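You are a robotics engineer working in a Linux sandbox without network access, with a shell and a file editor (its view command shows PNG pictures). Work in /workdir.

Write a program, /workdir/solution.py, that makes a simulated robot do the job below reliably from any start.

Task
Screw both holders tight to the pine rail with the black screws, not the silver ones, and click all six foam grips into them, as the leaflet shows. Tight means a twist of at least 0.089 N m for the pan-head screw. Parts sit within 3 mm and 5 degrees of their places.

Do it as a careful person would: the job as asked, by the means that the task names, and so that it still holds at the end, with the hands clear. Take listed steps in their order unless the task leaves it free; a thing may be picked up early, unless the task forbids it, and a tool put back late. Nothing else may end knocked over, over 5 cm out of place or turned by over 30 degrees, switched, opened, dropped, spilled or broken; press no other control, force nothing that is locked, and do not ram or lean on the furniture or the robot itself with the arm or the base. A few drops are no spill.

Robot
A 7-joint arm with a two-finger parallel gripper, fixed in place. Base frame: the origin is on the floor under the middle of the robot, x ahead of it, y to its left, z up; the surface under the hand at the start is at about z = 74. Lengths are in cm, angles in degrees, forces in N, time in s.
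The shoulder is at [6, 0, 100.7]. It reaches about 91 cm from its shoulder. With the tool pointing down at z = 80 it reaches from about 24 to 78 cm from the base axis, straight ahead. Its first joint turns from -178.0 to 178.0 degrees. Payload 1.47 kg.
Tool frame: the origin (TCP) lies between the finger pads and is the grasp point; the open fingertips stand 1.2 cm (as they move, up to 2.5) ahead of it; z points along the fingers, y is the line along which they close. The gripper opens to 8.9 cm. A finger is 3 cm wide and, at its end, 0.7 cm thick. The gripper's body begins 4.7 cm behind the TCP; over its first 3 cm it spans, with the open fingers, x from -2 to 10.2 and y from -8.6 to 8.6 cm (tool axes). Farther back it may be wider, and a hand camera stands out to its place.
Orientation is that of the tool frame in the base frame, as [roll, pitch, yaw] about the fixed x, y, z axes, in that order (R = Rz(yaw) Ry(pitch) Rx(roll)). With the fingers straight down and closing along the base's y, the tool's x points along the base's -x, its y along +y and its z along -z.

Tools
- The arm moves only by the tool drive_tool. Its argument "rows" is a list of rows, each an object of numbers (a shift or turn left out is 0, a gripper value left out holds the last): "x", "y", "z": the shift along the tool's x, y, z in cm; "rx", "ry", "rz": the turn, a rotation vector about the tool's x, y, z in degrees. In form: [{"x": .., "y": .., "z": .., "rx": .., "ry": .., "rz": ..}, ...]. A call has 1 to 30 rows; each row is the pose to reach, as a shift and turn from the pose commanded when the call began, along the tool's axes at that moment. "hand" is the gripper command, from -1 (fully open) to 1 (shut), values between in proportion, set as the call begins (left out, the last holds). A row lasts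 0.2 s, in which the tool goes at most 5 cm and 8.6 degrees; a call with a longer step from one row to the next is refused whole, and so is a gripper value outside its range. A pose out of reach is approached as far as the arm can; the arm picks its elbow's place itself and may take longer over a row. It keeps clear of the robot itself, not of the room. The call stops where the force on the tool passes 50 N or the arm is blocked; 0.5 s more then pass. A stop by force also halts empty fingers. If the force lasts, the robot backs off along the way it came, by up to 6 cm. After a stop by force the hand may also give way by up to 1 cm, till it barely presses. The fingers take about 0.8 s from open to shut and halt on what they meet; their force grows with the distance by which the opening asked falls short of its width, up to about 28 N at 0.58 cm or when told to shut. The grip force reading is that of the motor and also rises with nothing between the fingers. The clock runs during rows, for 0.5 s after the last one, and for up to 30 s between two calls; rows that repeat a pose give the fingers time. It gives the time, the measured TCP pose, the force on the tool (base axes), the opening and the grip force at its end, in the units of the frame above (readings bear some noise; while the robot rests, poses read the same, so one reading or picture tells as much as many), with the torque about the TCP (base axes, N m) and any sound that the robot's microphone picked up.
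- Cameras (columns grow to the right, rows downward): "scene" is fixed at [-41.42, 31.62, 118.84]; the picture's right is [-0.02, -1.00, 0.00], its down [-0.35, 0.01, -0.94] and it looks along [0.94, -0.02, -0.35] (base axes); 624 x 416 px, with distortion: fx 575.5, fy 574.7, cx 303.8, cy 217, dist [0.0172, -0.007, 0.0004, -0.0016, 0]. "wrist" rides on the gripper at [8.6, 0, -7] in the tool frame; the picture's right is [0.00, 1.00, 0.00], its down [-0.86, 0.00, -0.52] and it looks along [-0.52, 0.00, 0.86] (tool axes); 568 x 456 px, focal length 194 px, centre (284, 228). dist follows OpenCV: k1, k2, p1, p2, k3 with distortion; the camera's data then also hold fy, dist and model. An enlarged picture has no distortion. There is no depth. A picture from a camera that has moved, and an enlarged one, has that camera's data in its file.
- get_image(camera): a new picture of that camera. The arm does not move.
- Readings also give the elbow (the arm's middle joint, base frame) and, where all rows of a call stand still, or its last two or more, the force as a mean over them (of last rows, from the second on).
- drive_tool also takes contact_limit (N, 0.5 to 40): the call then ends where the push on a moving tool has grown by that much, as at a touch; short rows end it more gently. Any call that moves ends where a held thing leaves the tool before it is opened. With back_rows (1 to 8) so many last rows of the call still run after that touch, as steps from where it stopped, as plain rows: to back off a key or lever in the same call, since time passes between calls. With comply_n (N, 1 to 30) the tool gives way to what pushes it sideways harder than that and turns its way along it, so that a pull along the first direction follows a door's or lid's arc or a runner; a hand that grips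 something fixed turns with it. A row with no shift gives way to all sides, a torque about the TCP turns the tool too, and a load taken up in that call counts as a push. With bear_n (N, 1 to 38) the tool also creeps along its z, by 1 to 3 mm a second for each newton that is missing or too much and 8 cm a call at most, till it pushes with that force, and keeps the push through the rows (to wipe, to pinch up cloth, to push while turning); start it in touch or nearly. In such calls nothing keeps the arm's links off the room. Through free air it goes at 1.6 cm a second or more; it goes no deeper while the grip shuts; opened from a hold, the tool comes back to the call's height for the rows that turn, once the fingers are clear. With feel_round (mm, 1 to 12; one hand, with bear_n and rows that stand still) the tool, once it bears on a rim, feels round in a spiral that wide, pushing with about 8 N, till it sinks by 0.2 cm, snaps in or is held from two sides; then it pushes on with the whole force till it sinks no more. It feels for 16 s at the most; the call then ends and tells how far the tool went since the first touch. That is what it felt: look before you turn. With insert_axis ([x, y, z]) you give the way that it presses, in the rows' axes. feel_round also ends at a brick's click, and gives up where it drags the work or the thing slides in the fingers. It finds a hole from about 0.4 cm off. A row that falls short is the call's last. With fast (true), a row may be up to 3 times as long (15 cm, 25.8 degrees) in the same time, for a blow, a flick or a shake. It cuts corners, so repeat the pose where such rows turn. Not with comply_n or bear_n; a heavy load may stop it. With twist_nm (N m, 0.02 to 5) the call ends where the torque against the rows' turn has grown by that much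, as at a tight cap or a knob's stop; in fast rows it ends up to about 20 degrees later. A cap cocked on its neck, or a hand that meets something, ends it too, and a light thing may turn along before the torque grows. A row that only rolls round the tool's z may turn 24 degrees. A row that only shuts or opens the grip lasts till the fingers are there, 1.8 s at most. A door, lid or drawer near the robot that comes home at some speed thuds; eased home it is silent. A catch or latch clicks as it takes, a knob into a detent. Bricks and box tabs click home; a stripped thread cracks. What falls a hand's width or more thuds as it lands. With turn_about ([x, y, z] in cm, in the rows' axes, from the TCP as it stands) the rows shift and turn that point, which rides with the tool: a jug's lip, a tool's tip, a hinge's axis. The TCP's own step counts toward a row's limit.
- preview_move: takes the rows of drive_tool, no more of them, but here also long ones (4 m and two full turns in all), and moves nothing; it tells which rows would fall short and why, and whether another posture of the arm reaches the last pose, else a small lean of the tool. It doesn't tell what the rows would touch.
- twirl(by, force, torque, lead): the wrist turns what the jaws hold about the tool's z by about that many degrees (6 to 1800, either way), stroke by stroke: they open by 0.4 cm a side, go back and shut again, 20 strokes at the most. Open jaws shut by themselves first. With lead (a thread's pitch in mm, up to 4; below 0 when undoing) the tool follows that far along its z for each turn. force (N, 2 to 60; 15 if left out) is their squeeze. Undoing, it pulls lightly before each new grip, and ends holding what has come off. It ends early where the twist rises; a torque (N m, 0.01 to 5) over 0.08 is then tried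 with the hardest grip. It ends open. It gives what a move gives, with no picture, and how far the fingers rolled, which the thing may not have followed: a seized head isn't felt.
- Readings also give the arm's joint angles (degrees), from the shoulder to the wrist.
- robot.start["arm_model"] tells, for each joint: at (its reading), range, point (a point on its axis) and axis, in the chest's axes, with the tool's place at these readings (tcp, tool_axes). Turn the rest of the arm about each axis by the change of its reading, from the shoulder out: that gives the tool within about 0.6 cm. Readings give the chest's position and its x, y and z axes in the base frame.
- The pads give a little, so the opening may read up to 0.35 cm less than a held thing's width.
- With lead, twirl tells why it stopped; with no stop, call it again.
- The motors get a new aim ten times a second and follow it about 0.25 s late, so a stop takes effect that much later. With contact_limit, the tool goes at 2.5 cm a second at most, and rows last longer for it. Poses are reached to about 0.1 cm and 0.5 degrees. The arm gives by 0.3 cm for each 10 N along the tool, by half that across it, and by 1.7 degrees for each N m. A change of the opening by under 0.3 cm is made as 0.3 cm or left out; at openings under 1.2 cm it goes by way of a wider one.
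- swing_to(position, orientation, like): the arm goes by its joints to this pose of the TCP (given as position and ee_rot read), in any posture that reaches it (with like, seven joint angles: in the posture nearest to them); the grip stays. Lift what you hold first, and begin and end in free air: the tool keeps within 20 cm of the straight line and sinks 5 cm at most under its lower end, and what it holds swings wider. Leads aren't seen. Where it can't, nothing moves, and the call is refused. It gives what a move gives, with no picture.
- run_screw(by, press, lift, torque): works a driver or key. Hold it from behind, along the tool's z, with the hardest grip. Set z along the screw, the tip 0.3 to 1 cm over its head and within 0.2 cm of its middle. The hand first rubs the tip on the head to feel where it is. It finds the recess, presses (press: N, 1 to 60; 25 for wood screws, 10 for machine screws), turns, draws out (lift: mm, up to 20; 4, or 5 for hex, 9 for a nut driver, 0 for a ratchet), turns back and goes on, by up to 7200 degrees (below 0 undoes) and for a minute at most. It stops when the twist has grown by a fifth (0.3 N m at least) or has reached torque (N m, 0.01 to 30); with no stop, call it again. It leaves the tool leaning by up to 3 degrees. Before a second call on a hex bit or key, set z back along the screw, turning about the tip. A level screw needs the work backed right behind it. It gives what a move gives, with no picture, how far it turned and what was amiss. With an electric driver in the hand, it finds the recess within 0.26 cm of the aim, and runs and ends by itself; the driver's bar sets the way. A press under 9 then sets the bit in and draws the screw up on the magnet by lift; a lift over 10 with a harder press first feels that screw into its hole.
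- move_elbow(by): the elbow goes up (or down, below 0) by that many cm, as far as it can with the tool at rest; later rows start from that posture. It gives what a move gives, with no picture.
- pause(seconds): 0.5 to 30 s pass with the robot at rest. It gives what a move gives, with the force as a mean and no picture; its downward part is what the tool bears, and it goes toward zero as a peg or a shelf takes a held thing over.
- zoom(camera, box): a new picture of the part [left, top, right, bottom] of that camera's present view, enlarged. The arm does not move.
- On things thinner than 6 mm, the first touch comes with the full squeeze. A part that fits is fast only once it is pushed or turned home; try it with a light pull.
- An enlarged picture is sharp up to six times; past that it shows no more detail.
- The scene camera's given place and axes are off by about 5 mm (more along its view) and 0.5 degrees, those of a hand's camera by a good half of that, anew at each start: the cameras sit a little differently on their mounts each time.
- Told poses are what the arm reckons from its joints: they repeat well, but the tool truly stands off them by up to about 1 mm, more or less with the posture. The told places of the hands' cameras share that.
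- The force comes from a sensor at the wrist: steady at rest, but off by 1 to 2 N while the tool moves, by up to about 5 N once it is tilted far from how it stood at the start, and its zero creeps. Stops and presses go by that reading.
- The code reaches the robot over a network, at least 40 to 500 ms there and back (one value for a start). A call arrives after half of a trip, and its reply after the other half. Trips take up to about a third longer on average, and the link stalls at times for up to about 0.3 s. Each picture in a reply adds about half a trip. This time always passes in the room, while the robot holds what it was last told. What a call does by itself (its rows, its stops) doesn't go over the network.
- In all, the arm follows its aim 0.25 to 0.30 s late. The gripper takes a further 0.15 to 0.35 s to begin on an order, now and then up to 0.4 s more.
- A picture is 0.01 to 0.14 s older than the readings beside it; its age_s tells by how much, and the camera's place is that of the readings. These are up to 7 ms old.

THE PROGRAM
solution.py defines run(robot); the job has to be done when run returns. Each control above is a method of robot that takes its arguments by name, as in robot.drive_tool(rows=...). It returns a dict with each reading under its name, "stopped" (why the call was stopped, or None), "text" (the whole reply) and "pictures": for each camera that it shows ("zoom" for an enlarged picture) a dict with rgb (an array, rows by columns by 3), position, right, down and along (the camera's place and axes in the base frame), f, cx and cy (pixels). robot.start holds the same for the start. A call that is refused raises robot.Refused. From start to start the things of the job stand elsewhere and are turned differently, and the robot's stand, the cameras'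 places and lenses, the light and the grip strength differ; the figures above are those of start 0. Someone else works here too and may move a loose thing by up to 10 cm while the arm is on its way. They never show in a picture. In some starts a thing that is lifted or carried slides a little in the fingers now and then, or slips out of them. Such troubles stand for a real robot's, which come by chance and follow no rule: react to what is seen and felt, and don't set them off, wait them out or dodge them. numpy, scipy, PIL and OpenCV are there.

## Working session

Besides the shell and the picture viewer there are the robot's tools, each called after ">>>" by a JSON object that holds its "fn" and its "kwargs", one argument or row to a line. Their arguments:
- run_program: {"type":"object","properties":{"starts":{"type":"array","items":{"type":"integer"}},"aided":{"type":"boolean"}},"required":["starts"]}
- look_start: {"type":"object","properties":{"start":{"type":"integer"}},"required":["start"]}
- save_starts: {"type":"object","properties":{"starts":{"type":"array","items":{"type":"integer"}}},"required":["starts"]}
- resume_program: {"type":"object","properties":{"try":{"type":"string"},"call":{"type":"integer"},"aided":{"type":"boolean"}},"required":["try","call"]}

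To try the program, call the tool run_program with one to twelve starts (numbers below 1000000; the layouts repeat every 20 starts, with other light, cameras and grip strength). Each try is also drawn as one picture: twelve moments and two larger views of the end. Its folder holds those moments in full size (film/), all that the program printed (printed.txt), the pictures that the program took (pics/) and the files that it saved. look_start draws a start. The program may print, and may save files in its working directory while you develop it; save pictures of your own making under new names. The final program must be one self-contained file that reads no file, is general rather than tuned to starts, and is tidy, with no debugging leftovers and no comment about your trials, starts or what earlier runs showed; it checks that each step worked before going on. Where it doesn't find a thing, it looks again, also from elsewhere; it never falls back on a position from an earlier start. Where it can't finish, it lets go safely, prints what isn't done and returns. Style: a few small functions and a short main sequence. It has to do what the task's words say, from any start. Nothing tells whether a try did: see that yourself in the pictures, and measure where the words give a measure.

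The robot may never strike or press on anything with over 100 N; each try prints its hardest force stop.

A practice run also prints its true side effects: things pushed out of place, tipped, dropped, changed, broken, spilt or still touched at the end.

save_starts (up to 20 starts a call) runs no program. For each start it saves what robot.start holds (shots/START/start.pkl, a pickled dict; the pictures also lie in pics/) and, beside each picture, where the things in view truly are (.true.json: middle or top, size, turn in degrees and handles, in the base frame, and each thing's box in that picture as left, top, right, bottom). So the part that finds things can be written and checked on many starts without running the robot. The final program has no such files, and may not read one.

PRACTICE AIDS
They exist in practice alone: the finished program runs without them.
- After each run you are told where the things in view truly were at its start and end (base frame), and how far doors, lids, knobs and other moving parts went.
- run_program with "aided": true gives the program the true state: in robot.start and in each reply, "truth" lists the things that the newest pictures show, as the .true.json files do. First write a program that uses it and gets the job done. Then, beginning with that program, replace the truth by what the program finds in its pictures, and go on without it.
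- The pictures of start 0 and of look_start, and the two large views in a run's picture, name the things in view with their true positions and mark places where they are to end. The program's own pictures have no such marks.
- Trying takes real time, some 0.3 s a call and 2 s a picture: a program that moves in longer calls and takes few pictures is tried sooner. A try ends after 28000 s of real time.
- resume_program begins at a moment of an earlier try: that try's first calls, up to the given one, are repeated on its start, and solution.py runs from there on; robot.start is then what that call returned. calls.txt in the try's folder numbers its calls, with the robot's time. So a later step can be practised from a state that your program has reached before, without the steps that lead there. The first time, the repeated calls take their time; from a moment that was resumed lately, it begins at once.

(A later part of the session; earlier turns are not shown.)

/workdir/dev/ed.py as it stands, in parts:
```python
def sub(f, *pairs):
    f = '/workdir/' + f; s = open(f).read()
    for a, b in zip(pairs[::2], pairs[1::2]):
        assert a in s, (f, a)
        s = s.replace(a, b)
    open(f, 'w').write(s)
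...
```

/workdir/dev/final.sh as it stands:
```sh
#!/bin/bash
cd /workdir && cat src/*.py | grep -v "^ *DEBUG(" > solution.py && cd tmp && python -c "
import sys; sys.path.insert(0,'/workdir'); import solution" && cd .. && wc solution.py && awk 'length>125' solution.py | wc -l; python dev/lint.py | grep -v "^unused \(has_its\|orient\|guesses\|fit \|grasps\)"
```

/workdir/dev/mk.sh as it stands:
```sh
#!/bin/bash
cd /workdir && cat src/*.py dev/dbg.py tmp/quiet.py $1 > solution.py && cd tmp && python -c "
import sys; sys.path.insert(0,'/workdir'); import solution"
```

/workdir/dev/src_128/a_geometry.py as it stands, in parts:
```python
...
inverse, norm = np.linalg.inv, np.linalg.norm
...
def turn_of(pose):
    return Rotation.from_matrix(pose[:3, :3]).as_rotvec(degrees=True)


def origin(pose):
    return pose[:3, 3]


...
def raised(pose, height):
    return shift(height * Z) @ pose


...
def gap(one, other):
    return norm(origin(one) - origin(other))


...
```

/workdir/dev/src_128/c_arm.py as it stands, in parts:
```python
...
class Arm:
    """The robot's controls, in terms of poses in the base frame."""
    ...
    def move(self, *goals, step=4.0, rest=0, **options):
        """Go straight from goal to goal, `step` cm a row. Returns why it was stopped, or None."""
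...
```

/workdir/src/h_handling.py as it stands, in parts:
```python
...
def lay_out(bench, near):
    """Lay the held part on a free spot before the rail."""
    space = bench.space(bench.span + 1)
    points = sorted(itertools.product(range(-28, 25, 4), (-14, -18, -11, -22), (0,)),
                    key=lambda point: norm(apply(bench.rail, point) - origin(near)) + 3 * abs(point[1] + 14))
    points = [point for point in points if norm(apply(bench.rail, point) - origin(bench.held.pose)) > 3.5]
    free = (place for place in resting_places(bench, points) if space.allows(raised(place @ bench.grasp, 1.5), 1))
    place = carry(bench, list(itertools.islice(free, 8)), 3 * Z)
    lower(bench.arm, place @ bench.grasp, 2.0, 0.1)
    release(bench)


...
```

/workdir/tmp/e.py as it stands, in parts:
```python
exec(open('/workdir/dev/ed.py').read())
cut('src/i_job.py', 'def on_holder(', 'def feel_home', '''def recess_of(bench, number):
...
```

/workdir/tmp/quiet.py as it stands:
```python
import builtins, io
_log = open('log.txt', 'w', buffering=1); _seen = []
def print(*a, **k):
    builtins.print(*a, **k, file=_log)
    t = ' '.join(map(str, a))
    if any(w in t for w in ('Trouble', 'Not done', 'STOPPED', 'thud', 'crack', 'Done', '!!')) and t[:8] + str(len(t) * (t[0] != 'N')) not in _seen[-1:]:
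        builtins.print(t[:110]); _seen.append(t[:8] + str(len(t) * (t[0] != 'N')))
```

```bash
cd /workdir && cat > dev/stress.py <<'EOF'

# practice only: let parts fall at random moments, to try the recovery
CHANCE = dict(Screw=0.5)
LAST = 'start_screw'
_pick, _follow, _attempt = pick, Arm.follow, attempt
S = dict(due=None, n=0, step=0)
def pick(bench, part, *a):
    S['due'] = None
    _pick(bench, part, *a)
    rng = S.setdefault('rng', np.random.default_rng(int(abs(bench.arm.mount).sum() * 1e6)))
    S['bench'] = bench
    if rng.uniform() < CHANCE.get(type(part).__name__, 0) and S['step'] < 3: S['due'] = rng.integers(0, 38 if len(a) > 3 else 22)
def _fo(s, poses, **o):
    if 'hand' in o: S['hand'] = o['hand']; S['due'] = None
    elif S['due'] is not None and S['bench'].held:
        if S['due'] < len(poses):
            k = S['due']; S['due'] = None; S['step'] += 1
            if k: _follow(s, poses[:k], **o)
            b = S['bench']; print('!! drop', b.held.name, s.robot.calls, origin(inverse(b.rail) @ s.pose @ inverse(b.grasp)).round())
            near = [p for p in poses[k:k + 3]]
            if gap(near[0], s.pose) > 4.5 or norm(turn_of(inverse(s.pose) @ near[0])) > 8.5: near = [s.pose]
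            _follow(s, near + near[-1:] * 2, hand=float(1 - 2 * (b.span + 1) / 8.87))
            if type(b.held) is not Screw and s.pose[2, 3] < 74 + 14: s.move(raised(s.pose, 3))
            _follow(s, [s.pose] * 4, hand=S['hand'])
            s.stopped = 'the held thing left the tool'
            return s.stopped
        S['due'] -= len(poses)
    return _follow(s, poses, **o)
Arm.follow = _fo
def attempt(bench, step, *d):
    S['step'] = 0
    return _attempt(bench, step, *d) if step.__name__ not in SKIP else True
SKIP = ('drive_screw', 'fit_foam', 'secure_foams')
def print(*a, **k):
    builtins.print(*a, **k, file=_log)
    if str(a[0]).startswith('Not done') and not S.get('said'): builtins.print(*a); S['said'] = 1
EOF
(timeout 570 python dev/whole.py 8 11 > tmp/o0.txt 2>&1 & timeout 570 python dev/whole.py 14 18 0 9 > tmp/o1.txt 2>&1; wait; cat tmp/o0.txt tmp/o1.txt); dev/mk.sh dev/stress.py
```

```text
8  Screw risk 0.9 ymin -24 z 6/17 Foam risk 0.3 ymin -14 z 11/18 Holder risk 0.0 ymin -16 z 4/5 S-4,-14 S24,-22 S16,-18 S20,-14 F-16,-14 F-12,-14 F-8,-14 F8,-14 F12,-14 F16,-14 
11  Screw risk 0.3 ymin -23 z 5/10 Foam risk 0.5 ymin -22 z 11/18 Holder risk 0.1 ymin -17 z 4/5 S4,-14 S4,-14 S20,-14 F-16,-14 F-12,-14 F8,-14 F12,-14 F16,-14 
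14  Screw risk 0.2 ymin -24 z 5/10 Foam risk 0.3 ymin -14 z 10/18 Holder risk 0.0 ymin -17 z 4/5 S16,-14 S4,-14 S20,-14 F-16,-14 F-12,-14 F-8,-14 F8,-14 F12,-14 F16,-14 
18  Screw risk 0.2 ymin -23 z 5/10 Foam risk 0.3 ymin -15 z 11/18 Holder risk 0.0 ymin -15 z 7/13 S16,-14 S-4,-14 S4,-14 S20,-14 F-12,-14 F-12,-14 F-8,-14 F8,-14 F12,-14 F16,-14 
0  Screw risk 0.2 ymin -18 z 6/21 Foam risk 0.3 ymin -14 z 11/18 Holder risk 0.1 ymin -19 z 4/5 S20,-14 S4,-14 S20,-14 F-16,-14 F-12,-14 F-8,-14 F8,-14 F12,-14 F16,-14 
9  Screw risk 0.1 ymin -16 z 5/10 Foam risk 0.3 ymin -14 z 10/18 Holder risk 0.7 ymin -23 z 4/5 S16,-14 S-20,-14 S-4,-14 S20,-14 F-16,-14 F-12,-14 F-8,-14 F8,-14 F12,-14 F16,-14 
```

```bash
cd /workdir && python - <<'EOF'
exec(open('dev/ed.py').read())
sub('src/h_handling.py', "+ 3 * abs(point[1] + 14))", "+ 10 * abs(point[1] + 14))")
EOF
timeout 570 python dev/whole.py 8; dev/mk.sh dev/stress.py
```

```text
8  Screw risk 0.1 ymin -18 z 6/10 Foam risk 0.3 ymin -14 z 11/18 Holder risk 0.0 ymin -16 z 4/5 S-4,-14 S0,-11 S12,-18 S20,-14 F-16,-14 F-12,-14 F-8,-14 F8,-14 F12,-14 F16,-14 
```

>>> {"fn": "run_program", "kwargs": {
  "starts": [140,141,142,143,144,145,146,147,148,149],
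  "aided": true
}}

```text
start 140: the program ran to its end; ended at 1372 s after 920 calls; force stops 0; side effects: none; picture: runs/134_start140/film.png
truly, at the start (base frame, cm): three-slot holder middle [35.6, 22.0, 77.0], turned -33.0 degrees; three-slot holder middle [53.5, 1.1, 77.0], turned -88.0 degrees; foam grip middle [34.1, 44.5, 75.3], turned 52.0 degrees; foam grip middle [30.5, 54.1, 75.3], turned -176.0 degrees; foam grip middle [20.9, 54.9, 75.3], turned 51.0 degrees; foam grip middle [57.0, 49.4, 75.3], turned -62.0 degrees; foam grip middle [48.2, 50.4, 75.3], turned 104.0 degrees; foam grip middle [37.4, 50.3, 75.3], turned 106.0 degrees; pan-head screw middle [72.2, -6.0, 74.3], turned 178.0 degrees; screw block middle [72.7, -13.3, 75.1], turned -45.0 degrees; rack top rail middle [59.6, 21.0, 75.9], turned -45.0 degrees; electric cross screwdriver middle [89.0, -6.3, 89.9], turned -16.0 degrees
truly, at the end (base frame, cm): three-slot holder middle [51.3, 29.2, 80.5], turned -45.0 degrees; three-slot holder middle [67.7, 12.9, 80.5], turned -45.0 degrees; foam grip middle [34.1, 44.5, 75.3], turned 52.0 degrees; foam grip middle [30.5, 54.1, 75.3], turned -176.0 degrees; foam grip middle [20.9, 54.9, 75.3], turned 51.0 degrees; foam grip middle [57.0, 49.4, 75.3], turned -62.0 degrees; foam grip middle [48.2, 50.4, 75.3], turned 104.0 degrees; foam grip middle [37.4, 50.3, 75.3], turned 106.0 degrees; pan-head screw middle [74.2, 6.3, 78.5], turned -149.0 degrees; pan-head screw middle [44.8, 35.7, 78.5], turned -90.0 degrees; pan-head screw middle [61.1, 19.5, 78.5], turned -144.0 degrees; pan-head screw middle [58.0, 22.6, 78.5], turned 114.0 degrees; rack top rail middle [59.5, 21.0, 75.9], turned -45.0 degrees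; screw block middle [72.7, -13.3, 75.1], turned -45.0 degrees; leaflet middle [81.9, 37.1, 87.3], turned -36.0 degrees; electric cross screwdriver middle [89.0, -6.3, 89.9], turned -16.0 degrees
truly, parts that move: way bar (green end pushed in: it drives in; red: o slides from -5 (shut) to 5 (open) mm: 5 at the start, 5 to 5 on the way, 5 at the end; electric cross screwdriver shaft turns from 0 (shut) to 360 (open) degrees: 0 at the start, 0 to 0 on the way, 0 at the end

start 141: the program ran to its end; ended at 1444 s after 843 calls; force stops 0; side effects: none; picture: runs/134_start141/film.png
truly, at the start (base frame, cm): three-slot holder middle [26.2, 31.8, 77.0], turned -53.0 degrees; three-slot holder middle [39.4, 31.9, 77.0], turned 129.0 degrees; foam grip middle [11.0, 62.4, 75.3], turned 130.0 degrees; foam grip middle [31.0, 66.1, 75.3], turned 146.0 degrees; foam grip middle [51.7, 49.0, 75.3], turned 110.0 degrees; foam grip middle [37.4, 60.7, 75.3], turned -138.0 degrees; foam grip middle [25.5, 71.4, 75.3], turned -171.0 degrees; foam grip middle [23.8, 61.9, 75.3], turned 165.0 degrees; pan-head screw middle [54.4, 7.6, 74.4], turned -102.0 degrees; pan-head screw middle [53.5, 17.7, 74.3], turned -113.0 degrees; pan-head screw middle [56.3, 1.8, 74.3], turned -150.0 degrees; boxed screw middle [11.4, 49.1, 74.7], turned -102.0 degrees; boxed screw middle [14.3, 46.5, 74.7], turned 85.0 degrees; boxed screw middle [13.1, 50.8, 74.7], turned -88.0 degrees; screw carton middle [13.6, 48.6, 74.8], turned -41.0 degrees; boxed screw middle [16.2, 48.4, 74.7], turned -147.0 degrees
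truly, at the end (base frame, cm): three-slot holder middle [60.5, 27.0, 80.5], turned -45.0 degrees; three-slot holder middle [44.3, 43.2, 80.5], turned 135.0 degrees; foam grip middle [11.0, 62.4, 75.3], turned 130.0 degrees; foam grip middle [31.0, 66.1, 75.3], turned 146.0 degrees; foam grip middle [51.7, 49.0, 75.3], turned 110.0 degrees; foam grip middle [37.4, 60.7, 75.3], turned -138.0 degrees; foam grip middle [25.5, 71.4, 75.3], turned -171.0 degrees; foam grip middle [23.8, 61.9, 75.3], turned 165.0 degrees; pan-head screw middle [54.0, 33.6, 78.5], turned -157.0 degrees; pan-head screw middle [37.7, 49.8, 78.5], turned 58.0 degrees; pan-head screw middle [67.1, 20.4, 78.5], turned 82.0 degrees; pan-head screw middle [50.9, 36.7, 78.5], turned -78.0 degrees; rack top rail middle [52.4, 35.1, 75.9], turned -45.0 degrees; leaflet middle [68.9, 52.8, 87.3], turned -44.0 degrees; electric cross screwdriver middle [82.7, 22.5, 89.9], turned -12.0 degrees; way bar (green end pushed in: it drives in; red: o middle [82.6, 22.1, 84.8], slid to 0.5 (shut -0.5, open 0.5)
truly, parts that move: way bar (green end pushed in: it drives in; red: o slides from -5 (shut) to 5 (open) mm: 5 at the start, 5 to 5 on the way, 5 at the end; electric cross screwdriver shaft turns from 0 (shut) to 360 (open) degrees: 0 at the start, 0 to 0 on the way, 0 at the end

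start 142: the program ran to its end; ended at 1028 s after 604 calls; force stops 0; side effects: none; picture: runs/134_start142/film.png
truly, at the start (base frame, cm): three-slot holder middle [19.1, 37.3, 77.0], turned -141.0 degrees; three-slot holder middle [54.2, -6.0, 77.0], turned 148.0 degrees; foam grip middle [36.4, 57.6, 75.3], turned 141.0 degrees; foam grip middle [14.8, 73.1, 75.3], turned -152.0 degrees; foam grip middle [21.0, 55.1, 75.3], turned -117.0 degrees; foam grip middle [28.9, 58.7, 75.3], turned 142.0 degrees; foam grip middle [5.3, 52.5, 75.3], turned 41.0 degrees; foam grip middle [12.4, 61.5, 75.3], turned 0.0 degrees; pan-head screw middle [52.8, 10.9, 74.3], turned -112.0 degrees; boxed screw middle [12.7, 44.9, 74.7], turned -147.0 degrees; boxed screw middle [10.8, 43.0, 74.7], turned 85.0 degrees; boxed screw middle [9.5, 47.3, 74.7], turned -88.0 degrees; screw carton middle [10.1, 45.0, 74.8], turned -41.0 degrees; boxed screw middle [7.9, 45.5, 74.7], turned -102.0 degrees
truly, at the end (base frame, cm): three-slot holder middle [40.9, 39.7, 80.5], turned 135.0 degrees; three-slot holder middle [57.2, 23.4, 80.5], turned 135.0 degrees; foam grip middle [36.4, 57.6, 75.3], turned 141.0 degrees; foam grip middle [14.8, 73.1, 75.3], turned -152.0 degrees; foam grip middle [21.0, 55.1, 75.3], turned -117.0 degrees; foam grip middle [28.9, 58.7, 75.3], turned 142.0 degrees; foam grip middle [5.3, 52.5, 75.3], turned 41.0 degrees; foam grip middle [12.4, 61.5, 75.3], turned 0.0 degrees; pan-head screw middle [63.7, 16.8, 78.5], turned -55.0 degrees; pan-head screw middle [34.3, 46.3, 78.5], turned -28.0 degrees; pan-head screw middle [47.4, 33.1, 78.5], turned -37.0 degrees; pan-head screw middle [50.5, 30.0, 78.5], turned 139.0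 degrees; rack top rail middle [49.0, 31.6, 75.9], turned -45.0 degrees; screw block middle [62.1, -2.7, 75.1], turned -45.0 degrees; leaflet middle [68.4, 51.2, 87.3], turned -50.0 degrees; electric cross screwdriver middle [80.6, 11.6, 89.9], turned -25.0 degrees
truly, parts that move: way bar (green end pushed in: it drives in; red: o slides from -5 (shut) to 5 (open) mm: 5 at the start, 5 to 5 on the way, 5 at the end; electric cross screwdriver shaft turns from 0 (shut) to 360 (open) degrees: 0 at the start, 0 to 0 on the way, 0 at the end

start 143: the program ran to its end; ended at 1423 s after 857 calls; force stops 0; side effects: none; picture: runs/134_start143/film.png
truly, at the start (base frame, cm): three-slot holder middle [25.5, 46.1, 77.0], turned -40.0 degrees; three-slot holder middle [40.5, 24.8, 77.0], turned -50.0 degrees; foam grip middle [21.5, 63.9, 75.3], turned -144.0 degrees; foam grip middle [14.2, 68.7, 75.3], turned 173.0 degrees; foam grip middle [45.9, 63.1, 75.3], turned 40.0 degrees; foam grip middle [44.4, 70.5, 75.3], turned -167.0 degrees; foam grip middle [18.2, 42.0, 75.3], turned -41.0 degrees; foam grip middle [25.1, 36.4, 75.3], turned 52.0 degrees; pan-head screw middle [33.9, 20.3, 74.3], turned -174.0 degrees; rack top rail middle [45.5, 42.2, 75.9], turned -45.0 degrees; boxed screw middle [9.1, 55.5, 74.7], turned -147.0 degrees; boxed screw middle [7.2, 53.6, 74.7], turned 85.0 degrees; screw carton middle [6.6, 55.6, 74.8], turned -41.0 degrees
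truly, at the end (base frame, cm): three-slot holder middle [37.3, 50.2, 80.5], turned -45.0 degrees; three-slot holder middle [53.7, 34.1, 80.5], turned -45.0 degrees; foam grip middle [21.5, 63.9, 75.3], turned -144.0 degrees; foam grip middle [14.2, 68.7, 75.3], turned 173.0 degrees; foam grip middle [45.9, 63.1, 75.3], turned 40.0 degrees; foam grip middle [44.4, 70.5, 75.3], turned -167.0 degrees; foam grip middle [18.2, 42.0, 75.3], turned -41.0 degrees; foam grip middle [25.1, 36.4, 75.3], turned 52.0 degrees; pan-head screw middle [60.2, 27.5, 78.5], turned -158.0 degrees; pan-head screw middle [47.0, 40.6, 78.5], turned 111.0 degrees; pan-head screw middle [30.7, 56.8, 78.5], turned 155.0 degrees; pan-head screw middle [43.9, 43.7, 78.5], turned -46.0 degrees; rack top rail middle [45.5, 42.2, 75.9], turned -45.0 degrees; electric cross screwdriver middle [74.4, 23.0, 89.9], turned -19.0 degrees; leaflet middle [70.2, 52.4, 87.3], turned -44.0 degrees; way bar (green end pushed in: it drives in; red: o middle [74.2, 22.5, 84.8], slid to 0.5 (shut -0.5, open 0.5)
truly, parts that move: way bar (green end pushed in: it drives in; red: o slides from -5 (shut) to 5 (open) mm: 5 at the start, 5 to 5 on the way, 5 at the end; electric cross screwdriver shaft turns from 0 (shut) to 360 (open) degrees: 0 at the start, 0 to 0 on the way, 0 at the end

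start 144: the program ran to its end; ended at 667 s after 410 calls; force stops 0; side effects: none; picture: runs/134_start144/film.png
truly, at the start (base frame, cm): three-slot holder middle [45.2, 50.8, 77.0], turned -39.0 degrees; three-slot holder middle [56.0, 12.1, 77.0], turned 134.0 degrees; foam grip middle [13.8, 38.1, 75.3], turned 145.0 degrees; foam grip middle [15.1, 56.2, 75.3], turned 1.0 degrees; foam grip middle [21.0, 73.1, 75.3], turned -23.0 degrees; foam grip middle [35.8, 67.3, 75.3], turned 158.0 degrees; foam grip middle [3.4, 67.4, 75.3], turned 122.0 degrees; foam grip middle [16.1, 45.0, 75.3], turned -165.0 degrees; pan-head screw middle [43.9, 14.3, 74.3], turned 154.0 degrees; pan-head screw middle [40.0, 11.6, 74.3], turned -97.0 degrees; boxed screw middle [4.4, 49.1, 74.7], turned -102.0 degrees; boxed screw middle [6.0, 50.8, 74.7], turned -88.0 degrees; boxed screw middle [7.2, 46.5, 74.7], turned 85.0 degrees; screw carton middle [6.6, 48.6, 74.8], turned -41.0 degrees; boxed screw middle [9.1, 48.4, 74.7], turned -147.0 degrees; folded teal t-shirt middle [-11.7, 77.0, 77.1], turned -44.0 degrees
truly, at the end (base frame, cm): three-slot holder middle [37.2, 43.3, 80.5], turned -45.0 degrees; three-slot holder middle [53.4, 27.0, 80.5], turned 135.0 degrees; foam grip middle [13.8, 38.1, 75.3], turned 145.0 degrees; foam grip middle [15.1, 56.2, 75.3], turned 1.0 degrees; foam grip middle [21.0, 73.1, 75.3], turned -23.0 degrees; foam grip middle [35.8, 67.3, 75.3], turned 158.0 degrees; foam grip middle [3.4, 67.4, 75.3], turned 122.0 degrees; foam grip middle [16.1, 45.0, 75.3], turned -165.0 degrees; pan-head screw middle [30.7, 49.9, 78.5], turned 153.0 degrees; pan-head screw middle [46.9, 33.6, 78.5], turned 143.0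 degrees; pan-head screw middle [43.8, 36.7, 78.5], turned -62.0 degrees; pan-head screw middle [60.1, 20.4, 78.5], turned 29.0 degrees; rack top rail middle [45.4, 35.2, 75.9], turned -45.0 degrees; screw block middle [58.6, 0.8, 75.1], turned -45.0 degrees; electric cross screwdriver middle [78.4, 22.5, 89.9], turned -69.0 degrees; boxed screw middle [9.1, 48.4, 74.7], turned -147.0 degrees
truly, parts that move: way bar (green end pushed in: it drives in; red: o slides from -5 (shut) to 5 (open) mm: 5 at the start, 5 to 5 on the way, 5 at the end; electric cross screwdriver shaft turns from 0 (shut) to 360 (open) degrees: 0 at the start, 0 to 0 on the way, 0 at the end

start 145: the program ran to its end; ended at 896 s after 547 calls; force stops 0; side effects: none; picture: runs/134_start145/film.png
truly, at the start (base frame, cm): three-slot holder middle [41.6, 19.2, 77.0], turned -61.0 degrees; three-slot holder middle [53.1, -6.0, 77.0], turned -49.0 degrees; foam grip middle [22.1, 34.9, 75.3], turned 131.0 degrees; foam grip middle [54.6, 41.8, 75.3], turned -14.0 degrees; foam grip middle [29.0, 28.2, 75.3], turned 82.0 degrees; foam grip middle [28.6, 56.9, 75.3], turned 78.0 degrees; foam grip middle [30.5, 18.0, 75.3], turned -76.0 degrees; foam grip middle [27.4, 72.6, 75.3], turned -164.0 degrees; pan-head screw middle [58.6, 3.4, 74.3], turned -112.0 degrees; pan-head screw middle [35.6, 13.7, 74.3], turned -151.0 degrees; pan-head screw middle [54.4, 5.4, 74.3], turned -76.0 degrees; screw block middle [65.6, -6.2, 75.1], turned -45.0 degrees; electric cross screwdriver middle [81.7, 9.1, 89.9], turned -47.0 degrees
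truly, at the end (base frame, cm): three-slot holder middle [44.4, 36.2, 80.5], turned -45.0 degrees; three-slot holder middle [60.6, 19.9, 80.5], turned -45.0 degrees; foam grip middle [22.1, 34.9, 75.3], turned 131.0 degrees; foam grip middle [54.6, 41.8, 75.3], turned -14.0 degrees; foam grip middle [29.0, 28.2, 75.3], turned 82.0 degrees; foam grip middle [28.6, 56.9, 75.3], turned 78.0 degrees; foam grip middle [30.5, 18.0, 75.3], turned -76.0 degrees; foam grip middle [27.4, 72.6, 75.3], turned -164.0 degrees; pan-head screw middle [54.0, 26.5, 78.5], turned -162.0 degrees; pan-head screw middle [67.2, 13.3, 78.5], turned -38.0 degrees; pan-head screw middle [37.4, 43.0, 79.0], turned -47.0 degrees; pan-head screw middle [50.9, 29.6, 78.5], turned -80.0 degrees; rack top rail middle [52.5, 28.0, 75.9], turned -45.0 degrees; electric cross screwdriver middle [81.7, 9.1, 89.9], turned -47.0 degrees; way bar (green end pushed in: it drives in; red: o middle [81.3, 8.8, 84.8], slid to 0.5 (shut -0.5, open 0.5); screw block middle [65.6, -6.2, 75.1], turned -45.0 degrees
truly, parts that move: way bar (green end pushed in: it drives in; red: o slides from -5 (shut) to 5 (open) mm: 5 at the start, 5 to 5 on the way, 5 at the end; electric cross screwdriver shaft turns from 0 (shut) to 360 (open) degrees: 0 at the start, 0 to 0 on the way, 0 at the end

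start 146: the program ran to its end; ended at 1261 s after 830 calls; force stops 0; side effects: none; picture: runs/134_start146/film.png
truly, at the start (base frame, cm): three-slot holder middle [27.6, 30.6, 77.0], turned -43.0 degrees; three-slot holder middle [48.3, 11.6, 77.0], turned -43.0 degrees; foam grip middle [24.7, 71.6, 75.3], turned -5.0 degrees; foam grip middle [29.8, 53.8, 75.3], turned -174.0 degrees; foam grip middle [19.0, 50.4, 75.3], turned -108.0 degrees; foam grip middle [58.3, 63.3, 75.3], turned -128.0 degrees; foam grip middle [5.4, 46.3, 75.3], turned -19.0 degrees; foam grip middle [39.9, 27.2, 75.3], turned -47.0 degrees; pan-head screw middle [59.4, 1.4, 74.3], turned -158.0 degrees; pan-head screw middle [35.7, 10.6, 74.3], turned -31.0 degrees; pan-head screw middle [42.3, 5.8, 74.3], turned 113.0 degrees; pan-head screw middle [56.1, -1.5, 74.3], turned 146.0 degrees; boxed screw middle [16.2, 41.4, 74.7], turned -147.0 degrees; boxed screw middle [14.3, 39.4, 74.7], turned 85.0 degrees; boxed screw middle [13.1, 43.7, 74.7], turned -88.0 degrees; screw carton middle [13.6, 41.5, 74.8], turned -41.0 degrees
truly, at the end (base frame, cm): three-slot holder middle [44.3, 36.1, 80.5], turned -45.0 degrees; three-slot holder middle [60.6, 19.8, 80.5], turned 135.0 degrees; foam grip middle [24.7, 71.6, 75.3], turned -5.0 degrees; foam grip middle [29.8, 53.8, 75.3], turned -174.0 degrees; foam grip middle [19.0, 50.4, 75.3], turned -108.0 degrees; foam grip middle [58.3, 63.3, 75.3], turned -128.0 degrees; foam grip middle [5.4, 46.3, 75.3], turned -19.0 degrees; foam grip middle [39.9, 27.2, 75.3], turned -47.0 degrees; pan-head screw middle [54.0, 26.4, 78.5], turned 179.0 degrees; pan-head screw middle [37.8, 42.7, 78.5], turned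 -136.0 degrees; pan-head screw middle [50.9, 29.5, 78.5], turned 45.0 degrees; pan-head screw middle [67.2, 13.3, 78.5], turned -61.0 degrees; rack top rail middle [52.5, 28.0, 75.9], turned -45.0 degrees; electric cross screwdriver middle [77.5, 2.2, 89.9], turned -49.0 degrees; way bar (green end pushed in: it drives in; red: o middle [77.1, 1.9, 84.8], slid to 0.5 (shut -0.5, open 0.5); leaflet middle [75.5, 41.6, 87.3], turned -48.0 degrees
truly, parts that move: way bar (green end pushed in: it drives in; red: o slides from -5 (shut) to 5 (open) mm: 5 at the start, 5 to 5 on the way, 5 at the end; electric cross screwdriver shaft turns from 0 (shut) to 360 (open) degrees: 0 at the start, 0 to 0 on the way, 0 at the end

start 147: the program ran to its end; ended at 1330 s after 790 calls; force stops 0; side effects: none; picture: runs/134_start147/film.png
truly, at the start (base frame, cm): three-slot holder middle [38.1, 15.5, 77.0], turned -93.0 degrees; three-slot holder middle [53.8, 1.0, 77.0], turned 155.0 degrees; foam grip middle [34.9, 50.8, 75.3], turned -52.0 degrees; foam grip middle [30.3, 43.5, 75.3], turned 151.0 degrees; foam grip middle [24.8, 49.6, 75.3], turned 39.0 degrees; foam grip middle [45.9, 48.9, 75.3], turned -19.0 degrees; foam grip middle [37.6, 60.3, 75.3], turned 19.0 degrees; foam grip middle [57.7, 34.7, 75.3], turned -44.0 degrees; pan-head screw middle [58.5, 8.7, 74.4], turned 66.0 degrees; pan-head screw middle [60.2, -12.0, 74.3], turned 175.0 degrees; rack top rail middle [59.6, 21.0, 75.9], turned -45.0 degrees; boxed screw middle [21.4, 32.4, 74.7], turned 85.0 degrees; boxed screw middle [23.3, 34.3, 74.7], turned -147.0 degrees; screw carton middle [20.7, 34.4, 74.8], turned -41.0 degrees; boxed screw middle [18.5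, 34.9, 74.7], turned -102.0 degrees; boxed screw middle [20.2, 36.6, 74.7], turned -88.0 degrees
truly, at the end (base frame, cm): three-slot holder middle [51.4, 29.1, 80.5], turned -45.0 degrees; three-slot holder middle [67.6, 12.9, 80.5], turned 135.0 degrees; foam grip middle [34.9, 50.8, 75.3], turned -52.0 degrees; foam grip middle [30.3, 43.5, 75.3], turned 151.0 degrees; foam grip middle [24.8, 49.6, 75.3], turned 39.0 degrees; foam grip middle [45.9, 48.9, 75.3], turned -19.0 degrees; foam grip middle [37.6, 60.3, 75.3], turned 19.0 degrees; foam grip middle [57.7, 34.7, 75.3], turned -44.0 degrees; pan-head screw middle [44.8, 35.7, 78.5], turned 3.0 degrees; pan-head screw middle [61.0, 19.5, 78.5], turned 136.0 degrees; pan-head screw middle [74.2, 6.3, 78.5], turned -71.0 degrees; pan-head screw middle [57.9, 22.6, 78.5], turned 133.0 degrees; rack top rail middle [59.5, 21.0, 75.9], turned -45.0 degrees; leaflet middle [79.9, 37.6, 87.3], turned -58.0 degrees; screw block middle [72.7, -13.3, 75.1], turned -45.0 degrees; electric cross screwdriver middle [90.9, 1.4, 89.9], turned -72.0 degrees
truly, parts that move: way bar (green end pushed in: it drives in; red: o slides from -5 (shut) to 5 (open) mm: 5 at the start, 5 to 5 on the way, 5 at the end; electric cross screwdriver shaft turns from 0 (shut) to 360 (open) degrees: 0 at the start, 0 to 0 on the way, 0 at the end

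start 148: the program ran to its end; ended at 1311 s after 712 calls; force stops 0; side effects: none; picture: runs/134_start148/film.png
truly, at the start (base frame, cm): three-slot holder middle [41.2, 12.6, 77.0], turned 91.0 degrees; three-slot holder middle [43.6, -21.0, 77.0], turned -96.0 degrees; foam grip middle [56.5, 29.6, 75.3], turned 43.0 degrees; foam grip middle [47.0, 39.9, 75.3], turned -109.0 degrees; foam grip middle [55.4, 36.4, 75.3], turned -12.0 degrees; foam grip middle [64.8, 38.7, 75.3], turned -175.0 degrees; foam grip middle [68.2, 28.9, 75.3], turned -33.0 degrees; foam grip middle [66.7, -6.1, 75.3], turned 9.0 degrees; pan-head screw middle [49.1, -20.5, 74.3], turned 156.0 degrees; boxed screw middle [37.8, 31.6, 74.7], turned -147.0 degrees; boxed screw middle [40.2, 31.7, 74.7], turned -133.0 degrees; screw carton middle [39.0, 29.7, 74.8], turned -86.0 degrees; boxed screw middle [38.0, 27.8, 74.7], turned 40.0 degrees; boxed screw middle [40.7, 27.8, 74.7], turned 168.0 degrees; folded teal t-shirt middle [46.2, 62.7, 77.1], turned -89.0 degrees; folded teal t-shirt middle [46.5, 63.1, 75.0], turned -91.0 degrees
truly, at the end (base frame, cm): three-slot holder middle [56.9, 4.3, 80.5], turned 90.0 degrees; three-slot holder middle [56.9, -18.7, 80.5], turned -90.0 degrees; foam grip middle [56.5, 29.6, 75.3], turned 43.0 degrees; foam grip middle [47.0, 39.9, 75.3], turned -109.0 degrees; foam grip middle [55.4, 36.4, 75.3], turned -12.0 degrees; foam grip middle [64.8, 38.7, 75.3], turned -175.0 degrees; foam grip middle [68.2, 28.9, 75.3], turned -33.0 degrees; foam grip middle [66.7, -6.1, 75.3], turned 9.0 degrees; pan-head screw middle [56.9, 13.6, 78.5], turned -131.0 degrees; pan-head screw middle [56.9, -28.0, 78.5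], turned -156.0 degrees; pan-head screw middle [56.9, -5.0, 78.5], turned -64.0 degrees; pan-head screw middle [56.9, -9.4, 78.5], turned 157.0 degrees; rack top rail middle [56.9, -7.2, 75.9], turned -90.0 degrees; electric cross screwdriver middle [57.6, -42.8, 89.9], turned -66.0 degrees; way bar (green end pushed in: it drives in; red: o middle [57.1, -43.0, 84.8], slid to 0.5 (shut -0.5, open 0.5); screw block middle [42.0, -40.8, 75.1], turned -90.0 degrees
truly, parts that move: way bar (green end pushed in: it drives in; red: o slides from -5 (shut) to 5 (open) mm: 5 at the start, 5 to 5 on the way, 5 at the end; electric cross screwdriver shaft turns from 0 (shut) to 360 (open) degrees: 0 at the start, 0 to 0 on the way, 0 at the end

start 149: the program ran to its end; ended at 1159 s after 819 calls; force stops 0; side effects: none; picture: runs/134_start149/film.png
truly, at the start (base frame, cm): three-slot holder middle [21.8, 35.4, 77.0], turned 120.0 degrees; three-slot holder middle [53.0, 2.9, 77.0], turned -33.0 degrees; foam grip middle [18.8, 55.4, 75.3], turned -64.0 degrees; foam grip middle [19.3, 68.5, 75.3], turned 152.0 degrees; foam grip middle [27.0, 81.7, 75.3], turned -75.0 degrees; foam grip middle [31.5, 76.1, 75.3], turned -17.0 degrees; foam grip middle [12.9, 62.9, 75.3], turned -56.0 degrees; foam grip middle [8.2, 68.7, 75.3], turned 26.0 degrees; pan-head screw middle [43.3, 27.8, 74.3], turned 177.0 degrees; pan-head screw middle [42.4, 21.6, 74.3], turned -77.0 degrees; boxed screw middle [7.2, 53.6, 74.7], turned 85.0 degrees; boxed screw middle [4.4, 56.2, 74.7], turned -102.0 degrees; boxed screw middle [9.1, 55.5, 74.7], turned -147.0 degrees; screw carton middle [6.6, 55.6, 74.8], turned -41.0 degrees; boxed screw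 middle [6.0, 57.9, 74.7], turned -88.0 degrees
truly, at the end (base frame, cm): three-slot holder middle [37.4, 50.2, 80.5], turned 135.0 degrees; three-slot holder middle [53.6, 34.0, 80.5], turned -45.0 degrees; foam grip middle [18.8, 55.4, 75.3], turned -64.0 degrees; foam grip middle [19.3, 68.5, 75.3], turned 152.0 degrees; foam grip middle [27.0, 81.7, 75.3], turned -75.0 degrees; foam grip middle [31.5, 76.1, 75.3], turned -17.0 degrees; foam grip middle [12.9, 62.9, 75.3], turned -56.0 degrees; foam grip middle [8.2, 68.7, 75.3], turned 26.0 degrees; pan-head screw middle [47.0, 40.6, 78.5], turned 2.0 degrees; pan-head screw middle [60.2, 27.4, 78.5], turned 132.0 degrees; pan-head screw middle [30.8, 56.8, 78.5], turned 155.0 degrees; pan-head screw middle [43.9, 43.7, 78.5], turned -44.0 degrees; rack top rail middle [45.5, 42.1, 75.9], turned -45.0 degrees; leaflet middle [55.0, 61.2, 87.3], turned -45.0 degrees; electric cross screwdriver middle [72.9, 20.1, 89.9], turned -22.0 degrees; way bar (green end pushed in: it drives in; red: o middle [72.8, 19.7, 84.8], slid to 0.5 (shut -0.5, open 0.5)
truly, parts that move: way bar (green end pushed in: it drives in; red: o slides from -5 (shut) to 5 (open) mm: 5 at the start, 5 to 5 on the way, 5 at the end; electric cross screwdriver shaft turns from 0 (shut) to 360 (open) degrees: 0 at the start, 0 to 0 on the way, 0 at the end
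```

```bash
cd /workdir && dev/final.sh && wc solution.py src/*.py && ls runs | tail -15
```

```text
 1572  9884 76659 solution.py
0
once []
[]
  1572   9884  76659 solution.py
   103    387   2781 src/a_geometry.py
    73    792   4738 src/b_shapes.py
   126    674   6424 src/c_arm.py
   203   1312  10346 src/d_vision.py
    58    440   3467 src/e_space.py
   166   1266   8907 src/f_kinds.py
   193   1342  10979 src/g_bench.py
   202   1304  10107 src/h_handling.py
   473   2517  20519 src/i_job.py
  3169  19918 154927 total
132_start128
132_start131
132_start133
132_start136
133_start121
134_start140
134_start141
134_start142
134_start143
134_start144
134_start145
134_start146
134_start147
134_start148
134_start149
```

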